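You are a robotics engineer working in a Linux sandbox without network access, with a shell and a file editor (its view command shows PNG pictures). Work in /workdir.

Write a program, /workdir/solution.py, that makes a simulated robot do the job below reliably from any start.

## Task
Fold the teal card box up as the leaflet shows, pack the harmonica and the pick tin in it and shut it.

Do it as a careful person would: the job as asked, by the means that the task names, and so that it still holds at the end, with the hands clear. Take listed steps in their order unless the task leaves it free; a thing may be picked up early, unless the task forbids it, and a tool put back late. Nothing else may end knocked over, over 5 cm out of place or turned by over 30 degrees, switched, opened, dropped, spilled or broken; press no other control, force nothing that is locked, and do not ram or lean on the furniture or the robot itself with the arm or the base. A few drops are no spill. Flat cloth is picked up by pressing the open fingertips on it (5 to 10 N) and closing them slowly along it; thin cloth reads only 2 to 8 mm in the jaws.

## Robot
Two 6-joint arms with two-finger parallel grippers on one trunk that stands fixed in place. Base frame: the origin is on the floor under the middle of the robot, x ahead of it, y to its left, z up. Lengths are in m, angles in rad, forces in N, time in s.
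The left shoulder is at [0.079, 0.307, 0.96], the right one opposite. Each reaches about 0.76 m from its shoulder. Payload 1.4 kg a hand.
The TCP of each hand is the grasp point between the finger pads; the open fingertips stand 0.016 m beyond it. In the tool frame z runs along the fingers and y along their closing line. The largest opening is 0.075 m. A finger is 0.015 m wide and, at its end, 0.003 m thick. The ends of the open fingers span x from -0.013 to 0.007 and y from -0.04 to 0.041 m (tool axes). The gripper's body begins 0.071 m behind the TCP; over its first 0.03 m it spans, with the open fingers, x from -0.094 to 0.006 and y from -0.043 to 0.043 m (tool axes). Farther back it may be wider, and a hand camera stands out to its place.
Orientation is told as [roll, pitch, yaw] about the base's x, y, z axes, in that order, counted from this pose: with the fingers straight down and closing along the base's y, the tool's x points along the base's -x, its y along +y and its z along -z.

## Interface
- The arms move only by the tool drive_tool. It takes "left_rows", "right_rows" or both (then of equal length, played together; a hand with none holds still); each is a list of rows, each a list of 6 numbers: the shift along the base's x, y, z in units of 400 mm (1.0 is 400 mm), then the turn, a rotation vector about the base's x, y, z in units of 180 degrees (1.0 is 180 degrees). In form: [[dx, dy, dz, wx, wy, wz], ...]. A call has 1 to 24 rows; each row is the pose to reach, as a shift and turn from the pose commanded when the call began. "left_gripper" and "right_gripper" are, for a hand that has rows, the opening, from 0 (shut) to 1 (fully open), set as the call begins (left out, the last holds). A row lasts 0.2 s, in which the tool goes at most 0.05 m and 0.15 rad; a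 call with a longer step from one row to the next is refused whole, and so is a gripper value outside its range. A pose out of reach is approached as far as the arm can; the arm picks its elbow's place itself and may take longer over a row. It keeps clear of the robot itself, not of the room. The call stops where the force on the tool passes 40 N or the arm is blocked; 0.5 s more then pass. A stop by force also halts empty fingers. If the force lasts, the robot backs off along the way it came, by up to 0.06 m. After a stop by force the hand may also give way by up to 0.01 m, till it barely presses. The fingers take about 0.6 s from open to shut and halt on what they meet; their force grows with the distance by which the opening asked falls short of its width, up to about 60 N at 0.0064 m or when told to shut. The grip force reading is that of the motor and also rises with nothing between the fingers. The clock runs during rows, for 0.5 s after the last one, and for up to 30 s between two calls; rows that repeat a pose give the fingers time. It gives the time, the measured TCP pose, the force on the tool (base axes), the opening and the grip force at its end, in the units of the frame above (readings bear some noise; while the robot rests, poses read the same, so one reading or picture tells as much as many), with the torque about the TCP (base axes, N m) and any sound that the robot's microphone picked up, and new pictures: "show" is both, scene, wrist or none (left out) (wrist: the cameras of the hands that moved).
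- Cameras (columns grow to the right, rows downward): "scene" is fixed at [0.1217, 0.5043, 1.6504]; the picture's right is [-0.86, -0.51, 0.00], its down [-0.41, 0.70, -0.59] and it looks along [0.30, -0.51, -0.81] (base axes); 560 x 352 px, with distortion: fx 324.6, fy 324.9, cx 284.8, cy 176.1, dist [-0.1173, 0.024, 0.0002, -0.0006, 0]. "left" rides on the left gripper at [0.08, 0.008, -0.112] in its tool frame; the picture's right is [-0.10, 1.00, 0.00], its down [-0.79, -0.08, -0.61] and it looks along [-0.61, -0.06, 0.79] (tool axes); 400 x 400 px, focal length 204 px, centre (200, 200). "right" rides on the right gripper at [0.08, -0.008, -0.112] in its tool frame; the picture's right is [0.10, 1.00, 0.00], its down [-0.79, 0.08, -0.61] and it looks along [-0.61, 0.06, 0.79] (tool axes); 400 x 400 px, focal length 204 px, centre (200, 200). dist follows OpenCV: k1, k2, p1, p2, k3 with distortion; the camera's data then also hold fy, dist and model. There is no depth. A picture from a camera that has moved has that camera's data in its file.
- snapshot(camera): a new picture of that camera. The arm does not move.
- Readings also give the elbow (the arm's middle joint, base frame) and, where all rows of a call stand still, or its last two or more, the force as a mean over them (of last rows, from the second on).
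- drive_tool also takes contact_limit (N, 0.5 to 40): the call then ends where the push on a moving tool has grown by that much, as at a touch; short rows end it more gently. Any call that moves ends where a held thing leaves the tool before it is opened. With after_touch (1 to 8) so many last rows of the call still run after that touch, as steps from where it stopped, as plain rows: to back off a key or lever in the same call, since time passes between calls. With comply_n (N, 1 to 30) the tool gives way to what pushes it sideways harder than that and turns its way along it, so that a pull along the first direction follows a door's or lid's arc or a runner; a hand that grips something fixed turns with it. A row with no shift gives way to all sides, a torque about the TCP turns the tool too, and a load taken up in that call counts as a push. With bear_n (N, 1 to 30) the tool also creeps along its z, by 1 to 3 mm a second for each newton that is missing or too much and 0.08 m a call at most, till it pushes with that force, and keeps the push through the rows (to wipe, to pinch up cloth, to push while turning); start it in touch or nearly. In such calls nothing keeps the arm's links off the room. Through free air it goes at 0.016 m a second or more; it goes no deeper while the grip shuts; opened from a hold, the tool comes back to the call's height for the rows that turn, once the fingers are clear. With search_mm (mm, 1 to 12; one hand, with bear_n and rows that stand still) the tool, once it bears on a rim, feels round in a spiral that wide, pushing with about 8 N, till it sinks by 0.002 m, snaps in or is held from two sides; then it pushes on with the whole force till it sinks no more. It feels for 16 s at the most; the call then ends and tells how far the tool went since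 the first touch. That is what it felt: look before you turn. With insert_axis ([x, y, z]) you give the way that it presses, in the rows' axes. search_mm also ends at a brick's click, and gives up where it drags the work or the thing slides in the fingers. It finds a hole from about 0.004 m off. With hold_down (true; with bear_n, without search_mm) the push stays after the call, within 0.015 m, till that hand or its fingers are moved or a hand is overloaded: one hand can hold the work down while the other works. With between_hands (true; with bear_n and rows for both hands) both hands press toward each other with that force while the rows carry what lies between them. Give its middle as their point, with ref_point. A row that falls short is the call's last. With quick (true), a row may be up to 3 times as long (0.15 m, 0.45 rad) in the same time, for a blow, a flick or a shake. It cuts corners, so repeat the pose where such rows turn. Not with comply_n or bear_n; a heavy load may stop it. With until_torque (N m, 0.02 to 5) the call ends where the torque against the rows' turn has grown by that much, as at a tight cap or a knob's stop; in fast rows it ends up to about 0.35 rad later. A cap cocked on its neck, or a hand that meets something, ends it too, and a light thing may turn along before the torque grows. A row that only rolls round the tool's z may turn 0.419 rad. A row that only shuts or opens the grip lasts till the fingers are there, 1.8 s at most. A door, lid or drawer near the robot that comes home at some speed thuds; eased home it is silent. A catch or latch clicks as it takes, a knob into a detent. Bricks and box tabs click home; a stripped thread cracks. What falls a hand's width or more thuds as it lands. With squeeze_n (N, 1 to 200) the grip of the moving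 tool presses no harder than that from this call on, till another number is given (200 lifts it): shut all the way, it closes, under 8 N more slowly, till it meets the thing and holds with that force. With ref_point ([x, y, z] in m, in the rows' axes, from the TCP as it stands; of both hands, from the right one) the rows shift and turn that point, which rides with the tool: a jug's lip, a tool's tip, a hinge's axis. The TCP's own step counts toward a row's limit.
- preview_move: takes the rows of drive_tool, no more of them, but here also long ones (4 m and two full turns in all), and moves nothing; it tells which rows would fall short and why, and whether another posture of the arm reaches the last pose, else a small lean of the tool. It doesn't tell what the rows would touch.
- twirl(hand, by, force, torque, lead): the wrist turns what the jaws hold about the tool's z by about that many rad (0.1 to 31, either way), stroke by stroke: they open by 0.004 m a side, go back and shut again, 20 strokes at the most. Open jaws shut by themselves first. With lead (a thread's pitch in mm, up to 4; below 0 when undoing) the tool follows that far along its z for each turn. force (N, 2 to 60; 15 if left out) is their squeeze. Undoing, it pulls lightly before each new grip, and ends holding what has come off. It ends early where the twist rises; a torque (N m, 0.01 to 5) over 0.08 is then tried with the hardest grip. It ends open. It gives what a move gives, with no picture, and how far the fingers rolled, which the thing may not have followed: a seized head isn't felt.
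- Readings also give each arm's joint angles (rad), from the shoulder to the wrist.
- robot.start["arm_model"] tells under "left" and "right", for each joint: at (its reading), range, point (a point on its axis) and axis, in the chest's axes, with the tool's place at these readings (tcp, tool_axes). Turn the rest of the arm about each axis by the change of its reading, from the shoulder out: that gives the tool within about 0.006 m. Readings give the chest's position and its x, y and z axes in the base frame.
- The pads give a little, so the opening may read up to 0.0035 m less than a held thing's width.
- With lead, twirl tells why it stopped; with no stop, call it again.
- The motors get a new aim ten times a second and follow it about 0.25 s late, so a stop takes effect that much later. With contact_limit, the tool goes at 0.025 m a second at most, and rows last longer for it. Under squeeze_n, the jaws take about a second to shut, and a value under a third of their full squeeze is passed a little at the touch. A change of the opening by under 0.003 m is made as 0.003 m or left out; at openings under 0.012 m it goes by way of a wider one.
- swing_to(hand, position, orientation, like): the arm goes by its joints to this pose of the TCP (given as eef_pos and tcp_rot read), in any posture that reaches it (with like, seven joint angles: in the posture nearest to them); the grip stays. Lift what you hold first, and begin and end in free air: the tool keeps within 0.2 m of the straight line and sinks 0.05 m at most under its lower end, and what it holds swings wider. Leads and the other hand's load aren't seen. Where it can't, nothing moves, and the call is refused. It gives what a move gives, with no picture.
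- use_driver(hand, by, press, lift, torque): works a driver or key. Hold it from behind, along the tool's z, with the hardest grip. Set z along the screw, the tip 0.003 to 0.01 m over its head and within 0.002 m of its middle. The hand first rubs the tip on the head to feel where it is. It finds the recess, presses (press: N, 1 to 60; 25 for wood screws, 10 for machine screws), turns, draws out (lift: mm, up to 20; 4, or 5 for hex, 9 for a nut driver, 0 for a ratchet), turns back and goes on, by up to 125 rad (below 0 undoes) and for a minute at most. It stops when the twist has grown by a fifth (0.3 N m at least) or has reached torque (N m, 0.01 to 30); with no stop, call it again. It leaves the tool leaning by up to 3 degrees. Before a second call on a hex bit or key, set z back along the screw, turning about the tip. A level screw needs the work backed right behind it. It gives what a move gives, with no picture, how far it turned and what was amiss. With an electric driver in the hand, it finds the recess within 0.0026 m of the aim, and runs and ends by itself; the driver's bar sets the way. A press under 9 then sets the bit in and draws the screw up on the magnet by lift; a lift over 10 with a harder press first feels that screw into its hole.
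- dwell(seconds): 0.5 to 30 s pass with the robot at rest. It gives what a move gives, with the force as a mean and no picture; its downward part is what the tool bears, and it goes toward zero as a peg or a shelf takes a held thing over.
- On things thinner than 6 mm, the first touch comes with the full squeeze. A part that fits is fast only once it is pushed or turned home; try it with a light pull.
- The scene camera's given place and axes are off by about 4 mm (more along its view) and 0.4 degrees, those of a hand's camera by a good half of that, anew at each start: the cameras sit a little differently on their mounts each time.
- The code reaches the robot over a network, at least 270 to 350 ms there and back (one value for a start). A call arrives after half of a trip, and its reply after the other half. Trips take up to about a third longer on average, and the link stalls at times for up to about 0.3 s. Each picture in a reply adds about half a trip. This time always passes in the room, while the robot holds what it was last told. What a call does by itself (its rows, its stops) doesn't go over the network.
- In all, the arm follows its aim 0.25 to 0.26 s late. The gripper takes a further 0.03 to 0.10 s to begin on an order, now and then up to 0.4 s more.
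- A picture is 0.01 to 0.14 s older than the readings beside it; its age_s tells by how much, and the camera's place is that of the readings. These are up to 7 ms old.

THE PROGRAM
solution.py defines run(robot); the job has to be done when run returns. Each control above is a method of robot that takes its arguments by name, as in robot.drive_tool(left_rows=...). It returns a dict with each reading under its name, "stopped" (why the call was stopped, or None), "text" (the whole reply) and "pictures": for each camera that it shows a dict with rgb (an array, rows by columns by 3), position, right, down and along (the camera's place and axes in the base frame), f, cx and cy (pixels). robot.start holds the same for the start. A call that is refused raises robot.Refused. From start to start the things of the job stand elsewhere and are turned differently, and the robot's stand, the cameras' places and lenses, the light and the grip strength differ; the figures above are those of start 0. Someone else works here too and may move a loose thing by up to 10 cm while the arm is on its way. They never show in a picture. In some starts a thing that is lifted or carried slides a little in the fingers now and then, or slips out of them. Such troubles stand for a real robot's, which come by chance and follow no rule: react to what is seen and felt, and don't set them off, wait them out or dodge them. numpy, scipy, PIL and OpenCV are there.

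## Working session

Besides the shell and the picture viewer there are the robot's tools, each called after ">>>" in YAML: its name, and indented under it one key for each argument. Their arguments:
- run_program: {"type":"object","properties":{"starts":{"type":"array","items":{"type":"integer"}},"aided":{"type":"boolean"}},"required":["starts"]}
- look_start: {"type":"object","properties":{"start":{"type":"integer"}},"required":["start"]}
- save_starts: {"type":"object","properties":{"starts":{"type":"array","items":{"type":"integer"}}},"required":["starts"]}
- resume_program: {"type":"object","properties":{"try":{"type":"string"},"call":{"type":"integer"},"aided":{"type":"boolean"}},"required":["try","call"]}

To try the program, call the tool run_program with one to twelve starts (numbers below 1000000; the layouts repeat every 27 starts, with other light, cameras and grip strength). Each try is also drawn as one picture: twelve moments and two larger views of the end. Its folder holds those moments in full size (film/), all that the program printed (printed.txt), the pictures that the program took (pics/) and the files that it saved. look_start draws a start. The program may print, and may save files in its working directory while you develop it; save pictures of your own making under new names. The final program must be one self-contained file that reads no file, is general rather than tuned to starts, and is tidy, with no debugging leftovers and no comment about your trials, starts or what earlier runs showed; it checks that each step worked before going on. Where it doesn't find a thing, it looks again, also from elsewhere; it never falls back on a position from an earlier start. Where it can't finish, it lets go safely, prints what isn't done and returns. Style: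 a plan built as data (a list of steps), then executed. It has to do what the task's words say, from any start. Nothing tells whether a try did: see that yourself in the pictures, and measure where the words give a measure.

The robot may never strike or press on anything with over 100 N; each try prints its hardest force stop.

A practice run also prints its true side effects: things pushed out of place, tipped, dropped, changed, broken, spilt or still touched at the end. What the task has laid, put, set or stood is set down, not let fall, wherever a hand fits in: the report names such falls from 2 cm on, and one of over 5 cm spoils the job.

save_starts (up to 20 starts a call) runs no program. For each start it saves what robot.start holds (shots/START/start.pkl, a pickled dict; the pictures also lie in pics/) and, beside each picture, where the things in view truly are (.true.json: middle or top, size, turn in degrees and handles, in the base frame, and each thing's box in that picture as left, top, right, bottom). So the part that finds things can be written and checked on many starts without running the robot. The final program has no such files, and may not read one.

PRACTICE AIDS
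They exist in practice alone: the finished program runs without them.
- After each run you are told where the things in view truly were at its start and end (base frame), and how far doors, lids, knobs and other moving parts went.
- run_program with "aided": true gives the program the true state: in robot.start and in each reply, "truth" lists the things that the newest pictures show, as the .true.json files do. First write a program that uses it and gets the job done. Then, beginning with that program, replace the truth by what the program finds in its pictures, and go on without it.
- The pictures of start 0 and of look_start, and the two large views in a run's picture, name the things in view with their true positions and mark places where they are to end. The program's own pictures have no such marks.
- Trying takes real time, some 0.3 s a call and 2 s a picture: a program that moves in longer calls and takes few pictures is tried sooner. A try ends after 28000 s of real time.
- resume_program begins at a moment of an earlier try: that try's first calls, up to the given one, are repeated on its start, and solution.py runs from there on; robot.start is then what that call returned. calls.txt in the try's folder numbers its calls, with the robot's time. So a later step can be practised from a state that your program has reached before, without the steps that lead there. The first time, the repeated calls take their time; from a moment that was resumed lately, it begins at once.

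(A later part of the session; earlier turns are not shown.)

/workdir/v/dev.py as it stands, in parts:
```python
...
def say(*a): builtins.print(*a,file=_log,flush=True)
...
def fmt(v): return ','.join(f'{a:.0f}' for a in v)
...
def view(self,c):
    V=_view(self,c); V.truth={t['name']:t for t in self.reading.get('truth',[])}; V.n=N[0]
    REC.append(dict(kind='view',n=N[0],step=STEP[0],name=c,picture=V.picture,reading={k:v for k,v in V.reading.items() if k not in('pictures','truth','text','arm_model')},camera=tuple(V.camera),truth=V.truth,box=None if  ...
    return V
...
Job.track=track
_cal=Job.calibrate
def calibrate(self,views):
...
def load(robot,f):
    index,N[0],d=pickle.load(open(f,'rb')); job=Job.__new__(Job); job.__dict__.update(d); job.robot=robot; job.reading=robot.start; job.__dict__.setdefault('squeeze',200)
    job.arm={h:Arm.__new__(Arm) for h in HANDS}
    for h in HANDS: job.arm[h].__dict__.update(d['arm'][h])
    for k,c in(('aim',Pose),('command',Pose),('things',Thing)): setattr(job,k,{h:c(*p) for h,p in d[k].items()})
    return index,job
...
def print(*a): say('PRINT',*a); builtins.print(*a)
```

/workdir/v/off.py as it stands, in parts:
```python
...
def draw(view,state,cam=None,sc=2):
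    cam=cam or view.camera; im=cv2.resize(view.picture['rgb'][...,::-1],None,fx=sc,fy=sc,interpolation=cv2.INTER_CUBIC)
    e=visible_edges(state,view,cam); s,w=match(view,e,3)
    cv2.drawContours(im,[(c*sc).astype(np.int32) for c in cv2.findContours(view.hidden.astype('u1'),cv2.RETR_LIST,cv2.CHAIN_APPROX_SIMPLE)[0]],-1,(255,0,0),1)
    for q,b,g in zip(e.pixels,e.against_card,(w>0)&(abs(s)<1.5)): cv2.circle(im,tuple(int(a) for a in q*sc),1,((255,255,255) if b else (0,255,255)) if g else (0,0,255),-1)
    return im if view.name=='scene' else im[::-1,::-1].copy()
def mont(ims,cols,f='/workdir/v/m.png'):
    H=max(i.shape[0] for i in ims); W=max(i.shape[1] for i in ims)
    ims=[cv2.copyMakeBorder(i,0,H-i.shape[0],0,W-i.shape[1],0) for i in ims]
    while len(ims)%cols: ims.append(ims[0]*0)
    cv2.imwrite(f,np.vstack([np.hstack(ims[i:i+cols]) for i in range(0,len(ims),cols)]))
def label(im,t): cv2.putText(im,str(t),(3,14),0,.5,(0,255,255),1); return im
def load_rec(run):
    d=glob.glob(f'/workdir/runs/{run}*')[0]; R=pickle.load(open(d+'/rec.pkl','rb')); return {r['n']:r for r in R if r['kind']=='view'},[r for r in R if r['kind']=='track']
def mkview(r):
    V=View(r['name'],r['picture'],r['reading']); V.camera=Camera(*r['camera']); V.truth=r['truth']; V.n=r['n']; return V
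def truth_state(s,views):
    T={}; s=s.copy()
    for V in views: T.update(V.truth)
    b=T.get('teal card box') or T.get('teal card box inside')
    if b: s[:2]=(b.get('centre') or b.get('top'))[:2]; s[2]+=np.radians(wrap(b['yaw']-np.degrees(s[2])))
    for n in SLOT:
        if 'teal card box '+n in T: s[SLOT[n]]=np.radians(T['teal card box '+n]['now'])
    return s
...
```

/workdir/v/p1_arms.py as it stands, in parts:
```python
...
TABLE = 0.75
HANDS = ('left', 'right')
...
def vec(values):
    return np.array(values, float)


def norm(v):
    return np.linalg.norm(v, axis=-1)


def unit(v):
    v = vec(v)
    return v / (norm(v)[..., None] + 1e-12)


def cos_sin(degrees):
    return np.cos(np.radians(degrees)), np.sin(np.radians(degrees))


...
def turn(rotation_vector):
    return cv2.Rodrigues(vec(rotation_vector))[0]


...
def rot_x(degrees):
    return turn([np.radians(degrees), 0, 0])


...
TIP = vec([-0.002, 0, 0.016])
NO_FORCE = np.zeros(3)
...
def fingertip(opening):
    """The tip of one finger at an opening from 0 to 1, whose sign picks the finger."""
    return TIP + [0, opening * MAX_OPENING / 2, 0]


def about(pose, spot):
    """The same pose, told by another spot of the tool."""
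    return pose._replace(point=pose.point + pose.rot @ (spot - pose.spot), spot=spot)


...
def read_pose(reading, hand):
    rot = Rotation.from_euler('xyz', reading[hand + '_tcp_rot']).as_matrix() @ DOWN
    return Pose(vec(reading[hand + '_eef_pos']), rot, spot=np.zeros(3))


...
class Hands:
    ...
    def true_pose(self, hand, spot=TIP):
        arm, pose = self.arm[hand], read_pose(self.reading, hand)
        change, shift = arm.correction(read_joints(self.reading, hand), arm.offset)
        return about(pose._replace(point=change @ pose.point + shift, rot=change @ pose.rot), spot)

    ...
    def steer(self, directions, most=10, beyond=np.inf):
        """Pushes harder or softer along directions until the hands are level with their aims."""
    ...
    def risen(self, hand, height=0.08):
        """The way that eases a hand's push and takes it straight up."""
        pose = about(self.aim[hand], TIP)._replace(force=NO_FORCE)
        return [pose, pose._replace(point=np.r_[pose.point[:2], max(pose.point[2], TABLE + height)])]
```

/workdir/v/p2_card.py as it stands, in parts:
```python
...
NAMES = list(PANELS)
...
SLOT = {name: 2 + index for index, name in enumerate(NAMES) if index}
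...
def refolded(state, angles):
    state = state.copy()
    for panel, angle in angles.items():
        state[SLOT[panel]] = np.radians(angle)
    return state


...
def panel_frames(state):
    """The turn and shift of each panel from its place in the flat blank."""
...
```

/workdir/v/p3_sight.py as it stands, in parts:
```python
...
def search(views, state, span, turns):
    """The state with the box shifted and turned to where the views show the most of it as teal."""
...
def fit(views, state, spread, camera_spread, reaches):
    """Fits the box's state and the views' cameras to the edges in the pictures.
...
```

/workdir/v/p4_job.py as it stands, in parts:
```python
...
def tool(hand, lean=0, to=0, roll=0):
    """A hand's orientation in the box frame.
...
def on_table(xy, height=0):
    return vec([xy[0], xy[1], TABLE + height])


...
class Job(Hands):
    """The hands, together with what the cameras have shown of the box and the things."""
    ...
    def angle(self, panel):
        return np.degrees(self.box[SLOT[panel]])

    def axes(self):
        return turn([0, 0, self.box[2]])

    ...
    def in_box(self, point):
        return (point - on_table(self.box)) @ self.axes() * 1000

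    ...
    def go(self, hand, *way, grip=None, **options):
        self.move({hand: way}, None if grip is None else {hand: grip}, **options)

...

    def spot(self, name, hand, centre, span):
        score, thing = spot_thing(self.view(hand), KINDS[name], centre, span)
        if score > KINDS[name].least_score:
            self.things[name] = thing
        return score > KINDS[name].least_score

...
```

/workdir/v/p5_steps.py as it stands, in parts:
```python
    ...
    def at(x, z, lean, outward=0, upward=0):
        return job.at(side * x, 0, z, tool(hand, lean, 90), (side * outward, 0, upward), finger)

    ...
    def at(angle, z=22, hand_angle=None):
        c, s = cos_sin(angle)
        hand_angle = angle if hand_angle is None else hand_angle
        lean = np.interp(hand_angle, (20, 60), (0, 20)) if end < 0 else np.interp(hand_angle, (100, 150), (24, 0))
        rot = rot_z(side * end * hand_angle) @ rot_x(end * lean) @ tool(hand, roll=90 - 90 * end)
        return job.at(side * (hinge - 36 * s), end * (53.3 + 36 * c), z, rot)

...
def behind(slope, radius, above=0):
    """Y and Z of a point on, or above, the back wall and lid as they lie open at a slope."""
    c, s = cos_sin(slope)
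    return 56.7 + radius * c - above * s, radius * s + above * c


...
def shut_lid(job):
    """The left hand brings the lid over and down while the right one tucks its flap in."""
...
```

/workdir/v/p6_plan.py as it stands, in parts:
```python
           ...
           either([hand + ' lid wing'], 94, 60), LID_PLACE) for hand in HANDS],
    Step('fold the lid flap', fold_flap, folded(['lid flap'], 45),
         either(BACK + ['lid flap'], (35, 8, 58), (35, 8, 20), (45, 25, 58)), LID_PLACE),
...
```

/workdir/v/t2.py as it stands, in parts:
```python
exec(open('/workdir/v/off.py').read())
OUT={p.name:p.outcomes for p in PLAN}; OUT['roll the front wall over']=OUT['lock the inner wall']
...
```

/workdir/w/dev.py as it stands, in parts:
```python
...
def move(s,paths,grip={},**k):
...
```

```bash
cd /workdir; ls runs/086_start38 | head -40 | tr '\n' ' '; sed -n '/== \[291\]/,/== \[320\]/p' runs/086_start38/log.txt | cut -c1-160; f=$(ls runs/086_start38/*.py | head -1); sed -n '/^def shut_lid/,/^# ---/p' $f
```

```text
calls.txt film film.png log.txt pics printed.txt rec.pkl solution.py state_0.pkl state_104.pkl state_123.pkl state_141.pkl state_159.pkl state_168.pkl state_180.pkl state_202.pkl state_214.pkl state_225.pkl state_235.pkl state_254.pkl state_267.pkl state_280.pkl state_291.pkl state_320.pkl state_34.pkl state_359.pkl state_38.pkl state_398.pkl state_42.pkl state_49.pkl state_56.pkl state_63.pkl state_70.pkl state_90.pkl == [291] shut the lid (real 989s)
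#292 593s l 49,165,176 aim 50,164,180 f 0,0,0 w75.0 | r 86,-39,122 aim 87,-40,120 f 0,0,0 w0.0 | 
#293 595s r 88,-21,40 aim 87,-14,48 f 1,0,-14 w0.0 | 
#294 597s l 50,162,64 aim 50,159,62 f 0,0,0 w75.0 | 
#295 600s l 49,57,118 aim 50,57,119 f 0,-1,-0 w74.8 | 
#296 603s l 47,5,95 aim 50,4,96 f -0,-2,-2 w75.0 | 
#297 606s r 49,-53,120 aim 50,-50,122 f 0,0,0 w0.0 | 
#298 607s l 47,1,93 aim 50,2,94 f -0,-2,-2 w75.0 | r 50,-48,100 aim 50,-46,101 f 0,1,-2 w0.0 | 
#299 609s l 46,-2,90 aim 50,-0,91 f 0,-3,-2 w74.8 | r 50,-45,87 aim 50,-43,88 f -0,3,-2 w0.0 | 
  !! {'hands': '7@2/3'}
#300 610s l 46,-4,87 aim 50,-3,87 f -0,-5,-2 w74.8 | r 51,-37,80 aim 50,-36,77 f 0,5,-1 w0.0 | 
  !! {'hands': '6@0/2'}
#301 611s r 51,-36,80 aim 50,-36,77 f 0,5,-1 w0.0 | 
  !! {'hands': '-2@0/2'}
#302 612s l 47,-13,85 aim 50,-8,79 f 0,-5,-2 w74.8 | r 50,-36,67 aim 50,-39,66 f -0,5,-0 w0.0 | 
  !! {'hands': '2@0/2'}
#303 614s l 47,-14,85 aim 50,-8,79 f 0,-5,-3 w74.8 | 
  !! {'hands': '5@0/2'}
#304 615s l 47,-14,84 aim 50,-8,79 f 0,-5,-4 w74.8 | 
  !! {'hands': '9@0/2'}
#305 616s l 47,-14,84 aim 50,-8,79 f 0,-5,-4 w75.0 | 
  !! {'hands': '11@0/2'}
#306 617s l 47,-14,83 aim 50,-8,79 f 0,-5,-5 w75.0 | 
  !! {'hands': '5@0/2'}
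#307 618s l 47,-18,75 aim 50,-11,71 f -0,-5,-5 w74.8 | r 50,-36,57 aim 50,-41,54 f 0,5,0 w0.0 | 
  !! {'hands': '7@0/2'}
#308 620s l 47,-18,75 aim 50,-11,71 f -0,-5,-6 w74.8 | 
  !! {'hands': '10@0/2'}
#309 621s l 47,-18,74 aim 50,-11,71 f -0,-5,-6 w75.0 | 
  !! {'hands': '9@0/2'}
#310 622s l 47,-18,73 aim 50,-11,71 f -0,-5,-7 w75.0 | 
  !! {'hands': '11@0/2'}
#311 623s l 47,-18,73 aim 50,-11,71 f -0,-5,-7 w75.0 | 
  !! {'hands': '22@0/4'}
#312 625s l 47,-14,53 aim 50,-14,60 f 0,-1,-4 w75.0 | r 48,-76,62 aim 50,-75,66 f 0,0,0 w0.0 | 
  !! {'hands': '16@4/5'}
#313 627s l 48,-15,51 aim 50,-15,50 f 0,-0,-3 w75.0 | r 83,-36,74 aim 84,-36,72 f 0,0,0 w0.0 | 
  !! {'hands': '17@0/9'}
#314 630s l 48,-15,52 aim 50,-15,50 f 0,0,0 w75.0 | r 83,-39,40 aim 84,-36,48 f 0,0,-13 w0.0 | 
#315 632s r 81,-88,75 aim 84,-90,80 f 0,0,0 w0.0 | 
#316 634s l 51,68,113 aim 50,68,119 f 0,0,0 w75.0 | 
#317 636s l 49,95,166 aim 50,94,170 f 0,0,0 w75.0 | r 83,-89,165 aim 84,-90,170 f 0,0,0 w0.0 | 
#318 640s l 60,91,177 aim 59,90,180 f 0,0,0 w0.0 | r 0,-92,179 aim 1,-90,180 f 0,0,0 w0.0 | 
   TRUE (389,-21,-0.0) rs=90 ls=90 rfe=90 rbe=87 lbe=87 fw=89 wt=88 bw=52 l=56 lf=83 rlw=93 llw=93  
   err (-2.0,2.6,0.1) bw+3 l-4 rlw+4 [3.1s] share 0.90
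== [320] shut the lid (real 1078s)
def shut_lid(job):
    """The left hand brings the lid over and down while the right one tucks its flap in."""
    x, finger, right_rot = 50, fingertip(-1.08), rot_x(49) @ tool('right', roll=-90)
    wall, lid = job.angle('back wall'), job.angle('lid')

    def on_lid(wall, lid, force=0, gap=0):
        c, s = cos_sin(wall + lid)
        point = vec(behind(wall, 46.9)) + vec([c, s]) * 72 + vec([s, -c]) * (1 + gap)
        lean = np.interp(wall + lid, (40, 60, 120, 135, 160, 180), (44, 50, 50, 47, 28, 12))
        return job.at(x, *point, rot_x(-lean) @ tool('left', 5, 90, 90), (0, -force * s, force * c), finger)

    def on_flap(lid, fold, force=0, gap=1):
        (c, s), (flap_c, flap_s) = cos_sin(lid), cos_sin(lid + fold - 90)
        point = vec([56.7 - 103.2 * s, 47.3 + 103.2 * c]) - vec([flap_c, flap_s]) * 27 + vec([-flap_s, flap_c]) * gap
        return job.at(x, *point, right_rot, (0, force * flap_s, -force * flap_c))

    def tuck(lid, fold, push, steered):
        flap = on_flap(lid, fold, push)
        held = on_lid(90, lid)._replace(force=np.r_[-flap.force[:2], job.aim['left'].force[2]])
        job.move({'left': [held], 'right': [flap]}, step=0.015, hold=1)
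        directions = {'left': vec([0, 0, -1]), 'right': unit(flap.force)}
        job.steer({hand: directions[hand] for hand in steered}, beyond=0.003)

    behind_lid = on_lid(wall, lid, gap=22)
    job.move({'left': [behind_lid._replace(point=np.r_[behind_lid.point[:2], TABLE + 0.18])],
              'right': [job.at(86.5, -40, 120, right_rot)]}, {'left': 1, 'right': 0})
    job.go('right', job.at(86.5, -14, 60, right_rot), job.at(86.5, -14, 48, right_rot),
           job.at(86.5, -14, 48, right_rot, (1, 0, -14)))
    job.go('left', behind_lid._replace(point=behind_lid.point + job.axes() @ [0, 0.02, 0.045]), on_lid(wall, lid, gap=14))
    job.go('left', *[on_lid(angle, lid, 1.5) for angle in np.linspace(wall + 5, 90, 4)], step=0.02)
    job.go('left', *[on_lid(90, angle, 4) for angle in (15, 30, 40) if angle > lid], on_lid(90, 48, 3), step=0.012, hold=2)
    job.go('right', job.at(86.5, -14, 48, right_rot), job.at(88, -26, 58, right_rot), job.at(100, -85, 85, right_rot),
           job.at(x, -85, 120, right_rot), on_flap(48, 59, gap=14))
    job.move({'left': [on_lid(90, 50, 2.5)], 'right': [on_flap(50, 70, 2.5)]}, step=0.015)
    tuck(53, 90, 4, HANDS)
    tuck(57, 111, 5, HANDS)
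    for lid in (64, 71):
        tuck(lid, 111, max(3, norm(job.aim['right'].force)), ['left'])
    job.move({'left': [on_lid(90, 80, 4)], 'right': [job.at(x, -75, 66, right_rot)]}, step=0.015)
    job.move({'left': [on_lid(90, 88, 3)],
              'right': [job.at(70, -70, 76, right_rot), job.at(84, -36, 72, right_rot)]}, step=0.015)
    job.move({'left': [on_lid(90, 88)], 'right': [job.at(84, -36, 48, right_rot), job.at(84, -36, 48, right_rot, (0, 0, -13))]},
             step=0.012, hold=2)
    job.go('right', job.at(84, -36, 48, right_rot), job.at(84, -60, 70, right_rot), job.at(84, -90, 80, right_rot))
    job.go('left', *[on_lid(90, lid, gap=2) for lid in (85, 70, 55, 40)], on_lid(70, 40, gap=20), step=0.02)
    job.move({hand: job.risen(hand, 0.17) for hand in HANDS})


# ---------------------------------------------------------------- the harmonica and the pick tin
```

```bash
cd /workdir; for d in runs/0[6-9]*; do if grep -q '== .* shut the lid' $d/log.txt 2>/dev/null; then v=$(sed -n '/^def shut_lid/,/^# ---/p' $d/solution.py | md5sum | cut -c1-4); echo "$(basename $d) $v call $(grep -m1 '== .* shut the lid' $d/log.txt | grep -o '\[[0-9]*\]') $(sed -n '/== .* shut the lid/,$p' $d/log.txt | grep TRUE | grep -oE 'bw=[0-9]+ l=[0-9]+( lf=[0-9]+)?' | tr '\n' ';')"; fi; done; for s in 28 30 32 33 39; do echo $s; sed -n '/== .* shut the lid/,$p' runs/086_start$s/log.txt | grep '^#' | sed -n '7,20p' | sed -E 's/^#[0-9]+ [0-9]+s //; s/ w[0-9.]+//g; s/ aim [-0-9]+,/ a /g; s/([lr]) [-0-9]+,/\1 /g; s/f -?0,/f /g' | tr '\n' '/' ; echo; done
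```

```text
065_start3 b041 call [280] bw=44 l=48 lf=52;
066_start3 b041 call [280] bw=51 l=42 lf=60;
067_start3 5827 call [280] bw=88 l=96;
077_start0 8f8e call [265] bw=87 l=93 lf=86;
077_start13 8f8e call [305] bw=87 l=94 lf=86;
077_start18 8f8e call [264] bw=87 l=94 lf=86;
078_start14 8f8e call [289] bw=88 l=94 lf=85;
078_start2 8f8e call [290] bw=51 l=42 lf=71;bw=87 l=94 lf=86;
078_start21 8f8e call [328] bw=88 l=95 lf=85;
078_start24 8f8e call [281] bw=87 l=93 lf=87;
078_start4 8f8e call [269] bw=87 l=91 lf=88;
078_start9 8f8e call [270] bw=87 l=94 lf=86;
080_start2 21e8 call [290] bw=87 l=93 lf=86;
086_start28 21e8 call [277] bw=87 l=94 lf=86;
086_start30 21e8 call [262] bw=87 l=93 lf=86;
086_start32 21e8 call [278] bw=87 l=94 lf=86;
086_start33 21e8 call [298] bw=87 l=94 lf=86;
086_start38 21e8 call [291] bw=52 l=56 lf=83;bw=52 l=56 lf=82;bw=52 l=56 lf=82;bw=52 l=56 lf=78;
086_start39 21e8 call [273] bw=88 l=95 lf=85;
087_start38 21e8 call [291] bw=88 l=95 lf=85;
092_start38 2f74 call [291] bw=51 l=43 lf=61;
28
l 2,93 a 2,94 f -2,-2 | r -49,98 a -46,101 f 1,-2 | /l -1,90 a -0,91 f -3,-2 | r -44,85 a -43,88 f 3,-2 | /l -7,89 a -3,87 f -5,-2 | r -35,78 a -36,77 f 5,-1 | /l -7,89 a -3,87 f -5,-2 | /l -7,89 a -3,87 f -5,-3 | /l -7,89 a -3,87 f -5,-3 | /l -7,89 a -3,87 f -5,-3 | /l -11,82 a -8,79 f -5,-3 | r -36,68 a -39,66 f 5,-0 | /l -11,82 a -8,79 f -5,-4 | /l -11,81 a -8,79 f -5,-4 | /l -11,81 a -8,79 f -5,-4 | /l -10,81 a -8,79 f -5,-4 | /l -14,72 a -11,71 f -5,-4 | r -36,56 a -41,54 f 5,0 | /l -14,57 a -14,60 f -1,-4 | r -77,60 a -75,66 f 0,0 | /
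30
l 2,90 a 2,94 f -2,-2 | r -47,99 a -46,101 f 1,-2 | /l -2,88 a -0,91 f -3,-2 | r -43,86 a -43,88 f 3,-2 | /l -5,87 a -3,87 f -5,-2 | r -35,81 a -36,77 f 5,-1 | /l -10,82 a -8,79 f -5,-2 | r -36,71 a -39,66 f 5,-0 | /l -10,82 a -8,79 f -5,-2 | /l -10,82 a -8,79 f -5,-3 | /l -10,82 a -8,79 f -5,-3 | /l -10,81 a -8,79 f -5,-3 | /l -14,74 a -11,71 f -5,-3 | r -35,60 a -41,54 f 5,0 | /l -14,74 a -11,71 f -5,-4 | /l -14,74 a -11,71 f -5,-4 | /l -14,73 a -11,71 f -5,-5 | /l -15,73 a -11,71 f -5,-5 | /l -13,55 a -14,60 f -1,-4 | r -76,61 a -75,66 f 0,0 | /
32
l 1,93 a 2,94 f -2,-2 | r -48,101 a -46,101 f 1,-2 | /l -2,89 a -0,91 f -3,-2 | r -45,86 a -43,88 f 3,-2 | /l -4,85 a -3,87 f -5,-2 | r -37,81 a -36,77 f 5,-1 | /r -36,81 a -36,77 f 5,-1 | /l -8,79 a -8,79 f -6,-2 | r -38,71 a -39,66 f 6,-0 | /l -12,73 a -11,71 f -6,-2 | r -40,61 a -41,54 f 6,0 | /l -12,73 a -11,71 f -6,-2 | /l -12,73 a -11,71 f -6,-2 | /l -12,73 a -11,71 f -6,-3 | /l -12,73 a -11,71 f -6,-3 | /l -14,56 a -14,60 f -1,-4 | r -75,63 a -75,66 f 0,0 | /l -16,49 a -15,50 f -0,-3 | r -37,74 a -36,72 f 0,0 | /l -17,51 a -15,50 f 0,0 | r -39,41 a -36,48 f 0,-13 | /r -89,74 a -90,80 f 0,0 | /
33
l 2,92 a 2,94 f -2,-2 | r -47,100 a -46,101 f 1,-2 | /l -1,89 a -0,91 f -3,-2 | r -43,88 a -43,88 f 3,-2 | /l -5,88 a -3,87 f -5,-2 | r -35,78 a -36,77 f 5,-1 | /l -11,83 a -8,79 f -5,-2 | r -35,70 a -39,66 f 5,-0 | /l -11,83 a -8,79 f -5,-2 | /l -11,82 a -8,79 f -5,-3 | /l -11,82 a -8,79 f -5,-3 | /l -11,82 a -8,79 f -5,-4 | /l -14,74 a -11,71 f -5,-4 | r -36,59 a -41,54 f 5,0 | /l -14,74 a -11,71 f -5,-4 | /l -14,74 a -11,71 f -5,-5 | /l -15,74 a -11,71 f -5,-5 | /l -15,73 a -11,71 f -5,-6 | /l -14,55 a -14,60 f -1,-4 | r -77,63 a -75,66 f 0,0 | /
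39
l 1,91 a 2,94 f -2,-2 | r -48,99 a -46,101 f 1,-2 | /l -1,88 a -0,91 f -3,-2 | r -46,86 a -43,88 f 3,-2 | /l -3,89 a -0,91 f -3,-1 | /l -3,87 a -3,87 f -5,-1 | r -38,81 a -36,77 f 5,-1 | /r -37,80 a -36,77 f 6,-1 | /r -37,80 a -36,77 f 6,-1 | /l -8,81 a -8,79 f -6,-1 | r -39,70 a -39,66 f 6,-1 | /l -8,81 a -8,79 f -6,-2 | /l -8,81 a -8,79 f -6,-2 | /l -8,81 a -8,79 f -6,-2 | /l -8,81 a -8,79 f -6,-2 | /l -12,74 a -11,71 f -6,-2 | r -40,61 a -41,54 f 6,0 | /l -12,74 a -11,71 f -6,-3 | /l -12,74 a -11,71 f -6,-3 | /
```

```bash
cd /workdir; cat v/off.py; cat > v/t8.py <<'E'
import pickle,numpy as np,cv2,sys,glob
R=[r for r in pickle.load(open(glob.glob(f'/workdir/runs/{sys.argv[1]}*/rec.pkl')[0],'rb')) if r['kind']=='view' and str(r['n']) in sys.argv[2:]]
ims=[]
for r in R:
    im=cv2.resize(np.array(r['picture']['rgb']).astype('uint8'),(400,400)); cv2.putText(im,f"{r['n']}{r['name'][0]}",(2,14),0,.55,(255,255,0)); ims.append(im)
while len(ims)%3: ims.append(ims[0]*0)
cv2.imwrite('/workdir/v/m.png',np.vstack([np.hstack(ims[i:i+3]) for i in range(0,len(ims),3)])[:,:,::-1])
E
python3 v/t8.py 092 309 310 314 315 320 321
```

```text
import pickle,json,glob,sys,time,os
exec(''.join(open(f).read() for f in sorted(glob.glob('/workdir/v/p[1-6]_*.py'))))
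np.set_printoptions(precision=3,suppress=True,linewidth=220)
def shot_truth(s):
    T={}
    for f in glob.glob(f'/workdir/shots/{s}/pics/*.true.json'):
        for t in json.load(open(f))['things']: T[t['name']]=t
    return T
def draw(view,state,cam=None,sc=2):
    cam=cam or view.camera; im=cv2.resize(view.picture['rgb'][...,::-1],None,fx=sc,fy=sc,interpolation=cv2.INTER_CUBIC)
    e=visible_edges(state,view,cam); s,w=match(view,e,3)
    cv2.drawContours(im,[(c*sc).astype(np.int32) for c in cv2.findContours(view.hidden.astype('u1'),cv2.RETR_LIST,cv2.CHAIN_APPROX_SIMPLE)[0]],-1,(255,0,0),1)
    for q,b,g in zip(e.pixels,e.against_card,(w>0)&(abs(s)<1.5)): cv2.circle(im,tuple(int(a) for a in q*sc),1,((255,255,255) if b else (0,255,255)) if g else (0,0,255),-1)
    return im if view.name=='scene' else im[::-1,::-1].copy()
def mont(ims,cols,f='/workdir/v/m.png'):
    H=max(i.shape[0] for i in ims); W=max(i.shape[1] for i in ims)
    ims=[cv2.copyMakeBorder(i,0,H-i.shape[0],0,W-i.shape[1],0) for i in ims]
    while len(ims)%cols: ims.append(ims[0]*0)
    cv2.imwrite(f,np.vstack([np.hstack(ims[i:i+cols]) for i in range(0,len(ims),cols)]))
def label(im,t): cv2.putText(im,str(t),(3,14),0,.5,(0,255,255),1); return im
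def load_rec(run):
    d=glob.glob(f'/workdir/runs/{run}*')[0]; R=pickle.load(open(d+'/rec.pkl','rb')); return {r['n']:r for r in R if r['kind']=='view'},[r for r in R if r['kind']=='track']
def mkview(r):
    V=View(r['name'],r['picture'],r['reading']); V.camera=Camera(*r['camera']); V.truth=r['truth']; V.n=r['n']; return V
def truth_state(s,views):
    T={}; s=s.copy()
    for V in views: T.update(V.truth)
    b=T.get('teal card box') or T.get('teal card box inside')
    if b: s[:2]=(b.get('centre') or b.get('top'))[:2]; s[2]+=np.radians(wrap(b['yaw']-np.degrees(s[2])))
    for n in SLOT:
        if 'teal card box '+n in T: s[SLOT[n]]=np.radians(T['teal card box '+n]['now'])
    return s
def short(n): return ''.join(w[0] for w in n.split())
def show_state(s): return f'({s[0]*1e3:.0f},{s[1]*1e3:.0f},{np.degrees(s[2]):.1f}) '+' '.join(f'{short(n)}={np.degrees(s[SLOT[n]]):.0f}' for n in SLOT if abs(s[SLOT[n]])>.03)
```

View /workdir/v/m.png

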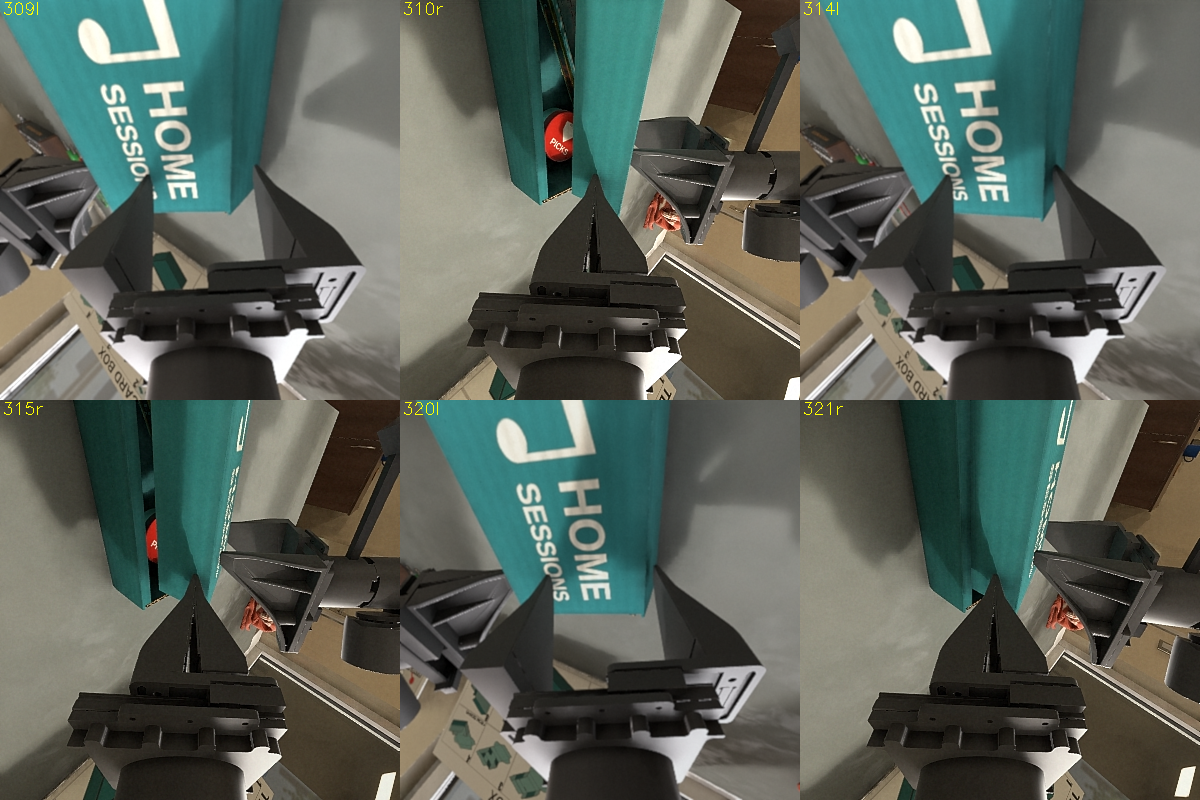

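```bash
cd /workdir; cat > v/t9.py <<'E'
exec(open('/workdir/v/off.py').read())
V,T=load_rec(sys.argv[1]); ims=[]
def tip_of(s):
    fr=panel_frames(np.r_[0,0,0,s[3:]]); i=NAMES.index('lid flap'); p=fr[0][i]@[0,.2452,0]+fr[1][i]; return np.round([p[1]*1e3,(p[2]-TABLE)*1e3],1)
for a in sys.argv[2:]:
    n,lid,fold=map(int,a.split(','))
    r=V[n]; view=mkview(r); s=refolded(r['box'],{'back wall':88,'lid':lid,'lid flap':fold})
    tr=truth_state(s,[view]); t=time.time()
    spread=np.r_[.005,.005,.03,[{'back wall':.05,'lid':.12,'lid flap':.25}.get(k,1e-4) for k in SLOT]]
    f=fit([view],s,spread,(.002,.01),(14,10,7,5,3,2)); cam=f.cameras[0]
    pose=about(read_pose(view.reading,'right'),TIP); p=cam.place+cam.axes@view.given.axes.T@(pose.point-view.given.place)
    fr=panel_frames(f.state); i=NAMES.index('lid flap'); loc=(p-fr[1][i])@fr[0][i]*1e3-[0,206.8,0]
    g=lambda s:[round(np.degrees(s[SLOT[k]])) for k in('back wall','lid','lid flap')]
    print(n,'true',g(tr),tip_of(tr),'fit',g(f.state),tip_of(f.state),f'share {f.share:.2f} {time.time()-t:.1f}s finger',np.round(loc,1))
    ims.append(label(draw(view,f.state,cam,1),n))
mont(ims,3)
E
python3 v/t9.py 092 307,50,70 310,53,90 312,53,90 315,57,110 318,64,110 321,72,108
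```

```text
307 true [90, 49, 77] [-52.6  92.8] fit [88, 52, 53] [-58.  105.6] share 0.80 0.1s finger [54.6 17.1  5.6]
310 true [89, 55, 94] [-45.7  76.2] fit [89, 56, 91] [-48.   76.5] share 0.70 0.1s finger [52.5 17.6  3.7]
312 true [88, 57, 96] [-44.3  74.4] fit [89, 56, 93] [-46.8  74.8] share 0.70 0.1s finger [52.3 17.8  4.1]
315 true [84, 69, 91] [-47.   59.1] fit [88, 57, 110] [-36.4  69.4] share 0.55 0.1s finger [51.1 21.3  0.6]
318 true [85, 74, 90] [-49.  48.] fit [88, 63, 110] [-37.7  59.7] share 0.68 0.1s finger [52.  19.1 -0.1]
321 true [85, 74, 91] [-48.9  48.1] fit [88, 69, 99] [-45.6  51.3] share 0.69 0.1s finger [55.3 20.9  2.7]
```

View /workdir/v/m.png

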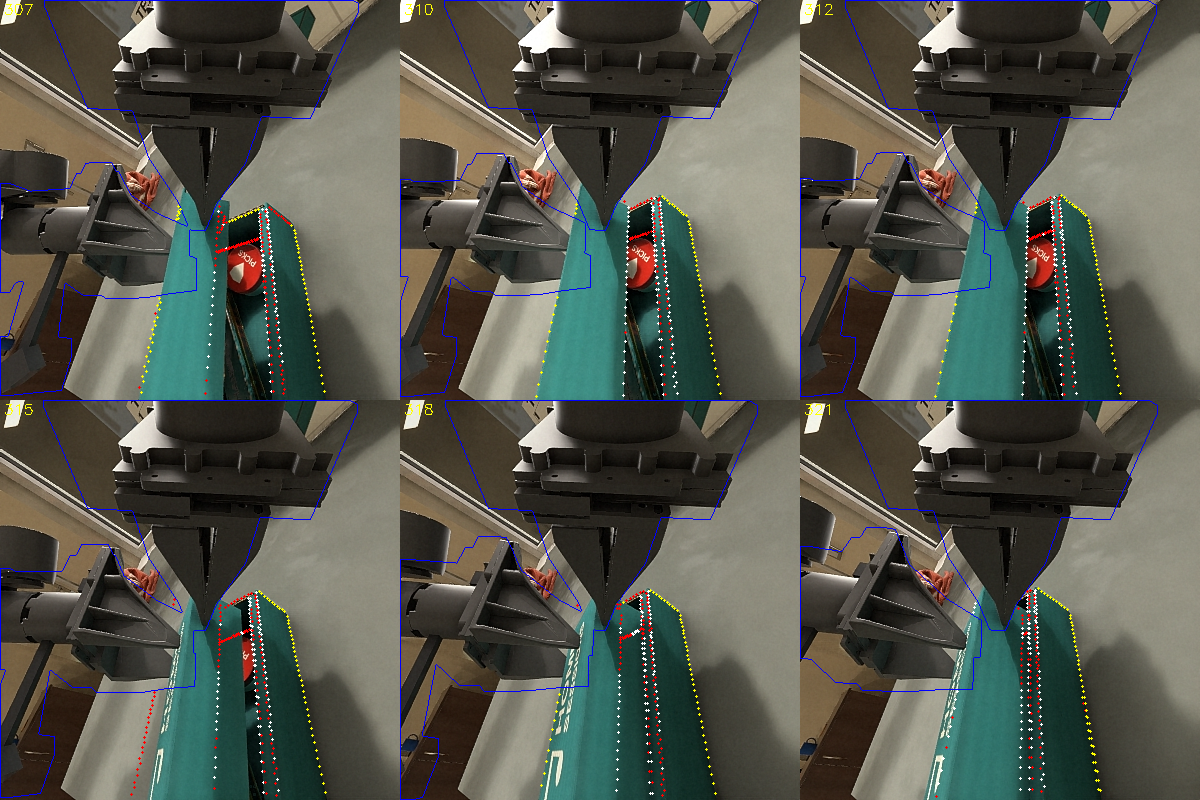

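```bash
cd /workdir; cat > v/t10.py <<'E'
exec(open('/workdir/v/off.py').read())
for run in sys.argv[1:]:
    V,T=load_rec(run); print(run)
    for n,r in V.items():
        if 'shut the lid' not in r['step'] or r['name']!='right': continue
        view=mkview(r); tr=truth_state(r['box'],[view]); b=r['box']
        pose=about(read_pose(view.reading,'right'),TIP)
        rel=lambda cam,s:((cam.place+cam.axes@view.given.axes.T@(pose.point-view.given.place))-on_table(s))@turn([0,0,s[2]])*1e3
        think=rel(view.camera,b)
        if think[2]>135 or think[0]<30: continue
        s=tr.copy(); s[:2]+=[-.0015,.002]
        spread=np.r_[.006,.006,.03,[1e-4 for k in SLOT]]
        f=fit([view],s,spread,(.004,.02),(14,10,7,5,3,2)); real=rel(f.cameras[0],f.state)
        fr=panel_frames(np.r_[0,0,0,tr[3:]]); i=NAMES.index('lid flap'); loc=(real/1e3+[0,0,TABLE]-fr[1][i])@fr[0][i]*1e3-[0,206.8,0]
        print(' ',n,[round(np.degrees(tr[SLOT[k]])) for k in('back wall','lid','lid flap')],'think',np.round(think),'real-think',np.round(real-think,1),'on flap',np.round(loc[1:],1),f'share {f.share:.2f}')
E
python3 v/t10.py 092 087 080 079 067
```

```text
092
  294 [37, 1, 61] think [ 86. -36. 124.] real-think [1.3 6.8 2.4] on flap [ 64.5 198.1] share 0.89
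  296 [37, 1, 61] think [ 88. -15.  42.] real-think [1.5 7.9 8.2] on flap [-13.6 187.6] share 0.94
  304 [90, 46, 61] think [ 51. -49. 122.] real-think [1.  6.3 1.1] on flap [ 21.5 -12.1] share 1.00
  307 [90, 49, 77] think [ 51. -44. 103.] real-think [0.8 9.3 1.4] on flap [17.   0.8] share 0.88
  310 [89, 55, 94] think [ 51. -41.  91.] real-think [0.8 8.4 1.5] on flap [18.   2.2] share 0.72
  312 [88, 57, 96] think [ 51. -40.  89.] real-think [0.4 7.8 1.8] on flap [18.1  1.9] share 0.72
  315 [84, 69, 91] think [ 52. -32.  85.] real-think [-0.6  0.3  1.3] on flap [7. 2.] share 0.56
  318 [85, 74, 90] think [ 53. -35.  78.] real-think [-2.  -1.3  2.8] on flap [3.3 0.8] share 0.81
  321 [85, 74, 91] think [ 56. -38.  67.] real-think [ 2.3  2.7 -2.4] on flap [18.7  6.8] share 0.64
  324 [86, 73, 92] think [ 49. -71.  64.] real-think [-3.3 10.5  2.4] on flap [ 24.3 -16.5] share 0.86
  327 [85, 74, 90] think [ 87. -38.  78.] real-think [-1.9  6.   3.6] on flap [1.1 4.9] share 0.68
  330 [85, 74, 90] think [ 84. -37.  42.] real-think [ 1.5 13.5  2.4] on flap [32.6 24.8] share 0.60
  332 [85, 74, 90] think [ 83. -85.  77.] real-think [-3.2 12.6  3.3] on flap [ 15.9 -32.9] share 0.86
087
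  294 [37, 1, 61] think [ 87. -37. 125.] real-think [1.9 6.9 2.3] on flap [ 65.3 198. ] share 0.89
  296 [37, 1, 61] think [ 89. -15.  42.] real-think [2.2 7.1 8.1] on flap [-13.9 188.3] share 0.95
  304 [90, 46, 61] think [ 51. -50. 122.] real-think [1.1 6.  1.4] on flap [ 21.4 -12.9] share 0.94
  307 [90, 49, 74] think [ 52. -44. 103.] real-think [1.3 7.3 1.2] on flap [17.6  0.8] share 0.89
  310 [90, 54, 94] think [ 51. -41.  90.] real-think [1.1 5.9 1.8] on flap [18.6  1.7] share 0.71
  313 [88, 61, 109] think [ 53. -33.  84.] real-think [-0.3  2.2  1.3] on flap [15.6  2.2] share 0.68
  324 [85, 73, 105] think [ 53. -34.  72.] real-think [-1.6 -0.9  3. ] on flap [12.2  0.6] share 0.54
  329 [86, 78, 106] think [ 53. -36.  61.] real-think [-2.4 -1.5  2.8] on flap [12.4  1. ] share 0.99
  340 [87, 93, 87] think [ 48. -70.  66.] real-think [-3.6  3.6  2.6] on flap [-19.5 -23.6] share 1.00
  343 [87, 94, 86] think [ 84. -33.  77.] real-think [-1.9 -0.2  4.2] on flap [-37.1   9.2] share 0.61
  346 [87, 95, 85] think [ 84. -37.  42.] real-think [-0.4  3.4  7. ] on flap [-5.8 10.5] share 0.85
  348 [88, 95, 85] think [ 84. -85.  78.] real-think [-4.   3.5  4.1] on flap [-36.6 -38.9] share 0.91
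080
079
067
  283 [34, 7, 59] think [ 89. -38. 126.] real-think [3.7 3.4 0.1] on flap [ 65.5 199.3] share 0.89
  285 [34, 7, 59] think [ 90. -17.  44.] real-think [4.1 3.5 3. ] on flap [-15.3 192.5] share 0.86
  293 [90, 46, 59] think [ 52. -49. 122.] real-think [ 3.9  2.7 -2.1] on flap [26.3 -8.5] share 0.80
  296 [90, 50, 71] think [ 53. -45. 101.] real-think [ 5.3  2.4 -1.3] on flap [24.3  1.8] share 0.90
  299 [90, 53, 89] think [ 53. -41.  89.] real-think [ 4.1  1.  -1.5] on flap [26.5  3. ] share 0.91
  302 [90, 56, 112] think [ 53. -33.  82.] real-think [ 4.1  0.2 -2. ] on flap [25.1  2.2] share 0.86
  305 [90, 61, 118] think [ 53. -34.  72.] real-think [ 3.3  0.8 -2.2] on flap [26.5  1.8] share 0.70
  308 [90, 67, 121] think [ 53. -35.  60.] real-think [ 2.8  0.9 -1.5] on flap [29.3  1. ] share 0.60
  311 [86, 84, 92] think [ 51. -73.  64.] real-think [ 2.8  6.8 -1.2] on flap [  4.2 -23.8] share 1.00
```

```bash
cd /workdir; cat > v/t10.py <<'E'
exec(open('/workdir/v/off.py').read())
ims=[]
for run in sys.argv[2:]:
    V,T=load_rec(run); print(run); k=0
    for n,r in V.items():
        if 'shut the lid' not in r['step'] or r['name']!=sys.argv[1]: continue
        k+=1
        if k>7: break
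        view=mkview(r); tr=truth_state(r['box'],[view]); b=r['box']
        pose=about(read_pose(view.reading,r['name']),fingertip(-1.08))
        rel=lambda cam,s:((cam.place+cam.axes@view.given.axes.T@(pose.point-view.given.place))-on_table(s))@turn([0,0,s[2]])*1e3
        think=rel(view.camera,b)
        s=search([view],np.r_[b[:3],tr[3:]],.02,range(-4,5,2))
        spread=np.r_[.006,.006,.03,[1e-4 for k in SLOT]]
        f=fit([view],s,spread,(.004,.02),(14,10,7,5,3,2)); real=rel(f.cameras[0],f.state)
        print(' ',n,[round(np.degrees(tr[SLOT[k]])) for k in('back wall','lid','lid flap')],'think',np.round(think),'real-think',np.round(real-think,1),f'share {f.share:.2f}')
        if k<4: ims.append(label(draw(view,f.state,f.cameras[0],1),n))
mont(ims[:3],3)
E
python3 v/t10.py left 092 067
```

```text
092
  293 [37, 1, 61] think [ 49. 164. 179.] real-think [-0.6  4.4 -3.4] share 0.96
  298 [37, 1, 61] think [ 51. 160.  66.] real-think [ 2.9  9.2 -2.3] share 0.69
  300 [83, 6, 61] think [ 48.  57. 118.] real-think [-1.9  8.6 -1.2] share 1.00
  302 [90, 46, 61] think [47.  4. 97.] real-think [ 1.7  7.7 -3.4] share 0.98
  306 [90, 49, 77] think [48.  0. 94.] real-think [ 0.7 10.4 -3.6] share 0.99
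  309 [89, 55, 94] think [48. -2. 91.] real-think [ 1.7 10.6 -3.8] share 0.99
  314 [84, 69, 92] think [47. -5. 86.] real-think [ 0.8  4.3 -3.4] share 1.00
067
  282 [34, 7, 59] think [ 47. 164. 182.] real-think [ 4.4 -5.1 -2. ] share 0.94
  287 [34, 7, 59] think [ 49. 159.  67.] real-think [-30.7   3.4   1. ] share 0.07
  289 [86, 14, 59] think [ 45.  47. 118.] real-think [3.2 0.3 0.7] share 0.96
  291 [90, 46, 59] think [44.  2. 99.] real-think [4.4 0.4 0.4] share 0.93
  295 [90, 50, 71] think [45.  1. 95.] real-think [ 4.3  0.2 -0.4] share 1.00
  298 [90, 53, 89] think [45. -2. 93.] real-think [-25.5  42.4   8. ] share 0.47
  301 [90, 56, 112] think [45. -6. 90.] real-think [1.9 4.  0.4] share 0.81
```

View /workdir/v/m.png

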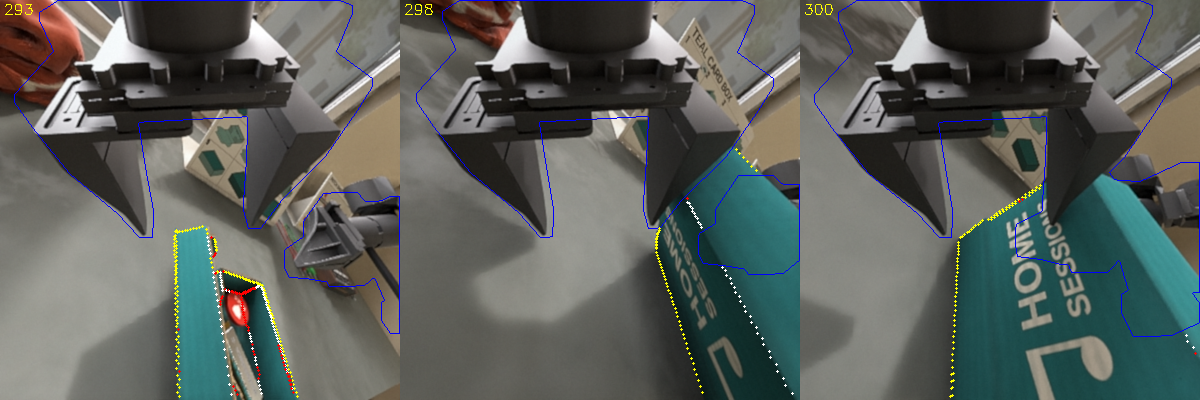

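```bash
cd /workdir; python3 - <<'E'
import re
p='v/p4_job.py'; s=open(p).read()
s=s.replace('''    def spot(self, name, hand, centre, span):''','''    def sight_errors(self, angles):
        """By how much each hand, as its camera sees the box from there, is off its reckoned place by the box."""
        views = [self.view(hand) for hand in HANDS]
        spread = np.r_[[1e-4] * 3, [0.06 if name in angles else 1e-4 for name in SLOT]]
        state = search(views, refolded(self.box, angles), 0.015, [0])
        result, errors = fit(views, state, spread, (0.004, 0.012), (14, 10, 7, 5, 3, 2)), {}
        for view, camera in zip(views, result.cameras):
            tip = self.true_pose(view.name).point
            seen = camera.place + camera.axes @ view.camera.axes.T @ (tip - view.camera.place)
            error = self.in_box(seen - on_table(result.state) + on_table(self.box)) - self.in_box(tip)
            errors[view.name] = error * (result.share > 0.75 and norm(error) < 15)
        return errors

    def spot(self, name, hand, centre, span):''')
open(p,'w').write(s)
p='v/p5_steps.py'; s=open(p).read()
a=s.index('def shut_lid'); b=s.index('# ---------------------------------------------------------------- the harmonica and the pick tin')
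s=s[:a]+'''def shut_lid(job):
    """The left hand brings the lid over and down while the right one tucks its flap in."""
    x, finger, right_rot = 50, fingertip(-1.08), rot_x(49) @ tool('right', roll=-90)
    wall, lid, errors = job.angle('back wall'), job.angle('lid'), dict.fromkeys(HANDS, 0)

    def right_at(x, y, z, force=NO_FORCE):
        return job.at(*vec([x, y, z]) - errors['right'], right_rot, force)

    def on_lid(wall, lid, force=0, gap=0):
        c, s = cos_sin(wall + lid)
        point = vec(behind(wall, 46.9)) + vec([c, s]) * 72 + vec([s, -c]) * (1 + gap)
        lean = np.interp(wall + lid, (40, 60, 120, 135, 160, 180), (44, 50, 50, 47, 28, 12))
        return job.at(*np.r_[x, point] - errors['left'], rot_x(-lean) @ tool('left', 5, 90, 90),
                      (0, -force * s, force * c), finger)

    def on_flap(lid, fold, force=0, gap=0):
        (c, s), (flap_c, flap_s) = cos_sin(lid), cos_sin(lid + fold - 90)
        crease, along, outward = vec([56.7 - 103.2 * s, 47.3 + 103.2 * c]), -vec([flap_c, flap_s]), vec([-flap_s, flap_c])
        return right_at(x, *crease + along * 27 + outward * (2 + gap), (0, *-force * outward))

    def tuck(lid, fold, more):
        flap = on_flap(lid, fold, norm(job.aim['right'].force) + more)
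        held = on_lid(90, lid)._replace(force=np.r_[-flap.force[:2], -2.5])
        job.move({'left': [held], 'right': [flap]}, step=0.015, hold=1)
        job.steer({'right': unit(flap.force)}, beyond=0.003)

    behind_lid = on_lid(wall, lid, gap=22)
    job.move({'left': [behind_lid._replace(point=on_table(behind_lid.point, 0.18))],
              'right': [right_at(86.5, -40, 120)]}, {'left': 1, 'right': 0})
    job.go('right', right_at(86.5, -14, 60), right_at(86.5, -14, 48), right_at(86.5, -14, 48, (1, 0, -14)))
    job.go('left', behind_lid._replace(point=behind_lid.point + job.axes() @ [0, 0.02, 0.045]), on_lid(wall, lid, gap=14))
    job.go('left', *[on_lid(angle, lid, 1.5) for angle in np.linspace(wall + 5, 90, 4)], step=0.02)
    job.go('left', *[on_lid(90, angle, 4) for angle in (15, 30, 40) if angle > lid], on_lid(90, 48, 3), step=0.012, hold=2)
    job.go('right', right_at(86.5, -14, 48), right_at(88, -26, 58), right_at(100, -85, 85), right_at(x, -85, 120),
           on_flap(48, 59, gap=14))
    errors.update(job.sight_errors({'back wall': 89, 'lid': 47}))
    job.move({'left': [on_lid(90, 48, 2.5)], 'right': [on_flap(48, 59, gap=10)]})
    job.move({'left': [on_lid(90, 50, 2.5)], 'right': [on_flap(50, 70, 2)]}, step=0.015)
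    for lid, fold, more in ((53, 90, 1), (57, 110, 0.5), (64, 110, 0), (72, 108, 0)):
        tuck(lid, fold, more)
    job.steer({'left': vec([0, 0, -1])}, most=6)
    job.move({'left': [on_lid(90, 78, 3)], 'right': [right_at(x, -75, 66)]}, step=0.015)
    job.move({'left': [on_lid(90, 88, 4)], 'right': [right_at(70, -70, 76), right_at(84, -36, 72)]}, step=0.015)
    job.move({'left': [on_lid(90, 88)], 'right': [right_at(84, -36, 48), right_at(84, -36, 48, (0, 0, -13))]},
             step=0.012, hold=2)
    job.go('right', right_at(84, -36, 48), right_at(84, -60, 70), right_at(84, -90, 80))
    job.go('left', *[on_lid(90, lid, gap=2) for lid in (85, 70, 55, 40)], on_lid(70, 40, gap=20), step=0.02)
    job.move({hand: job.risen(hand, 0.17) for hand in HANDS})


'''+s[b:]
open(p,'w').write(s)
s=open('v/dev.py').read()
s=s.replace("_cal=Job.calibrate","""_se=Job.sight_errors
def sight_errors(self,a):
    r=_se(self,a); say('   SIGHT',{h:fmt(e) for h,e in r.items()}); return r
Job.sight_errors=sight_errors
_cal=Job.calibrate""")
open('v/dev.py','w').write(s)
E
cat > v/T <<'E'
#!/bin/bash
# T run : the tuck, compactly
for d in /workdir/runs/$1*; do echo "## $(basename $d)"; sed -n '/SIGHT/,$p' $d/log.txt | grep -v '!!' | sed -E 's/^#[0-9]+ [0-9]+s //; s/ w[0-9.]+//g; s/ aim [-0-9]+,/ a /g; s/([lr]) [-0-9]+,/\1 /g; s/f -?[0-9]+,/f /g; s/ (rbe|lbe|rlw|llw|rs|ls|rfe|lfe|fw|iw)=[0-9]+//g; s/spy \([0-9]+,/(/' | awk '/^ +\(/{printf "%s\n",$0; next} {printf "%s",$0} /SIGHT|TRUE/{print ""}' | tr -s ' ' | awk -v n=${2:-13} 'NR<=n || /TRUE/'; done
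E
chmod +x v/T; v/mk "resume='auto',spy=['shut the lid'],tries=1"
```

```text
(no output)
```

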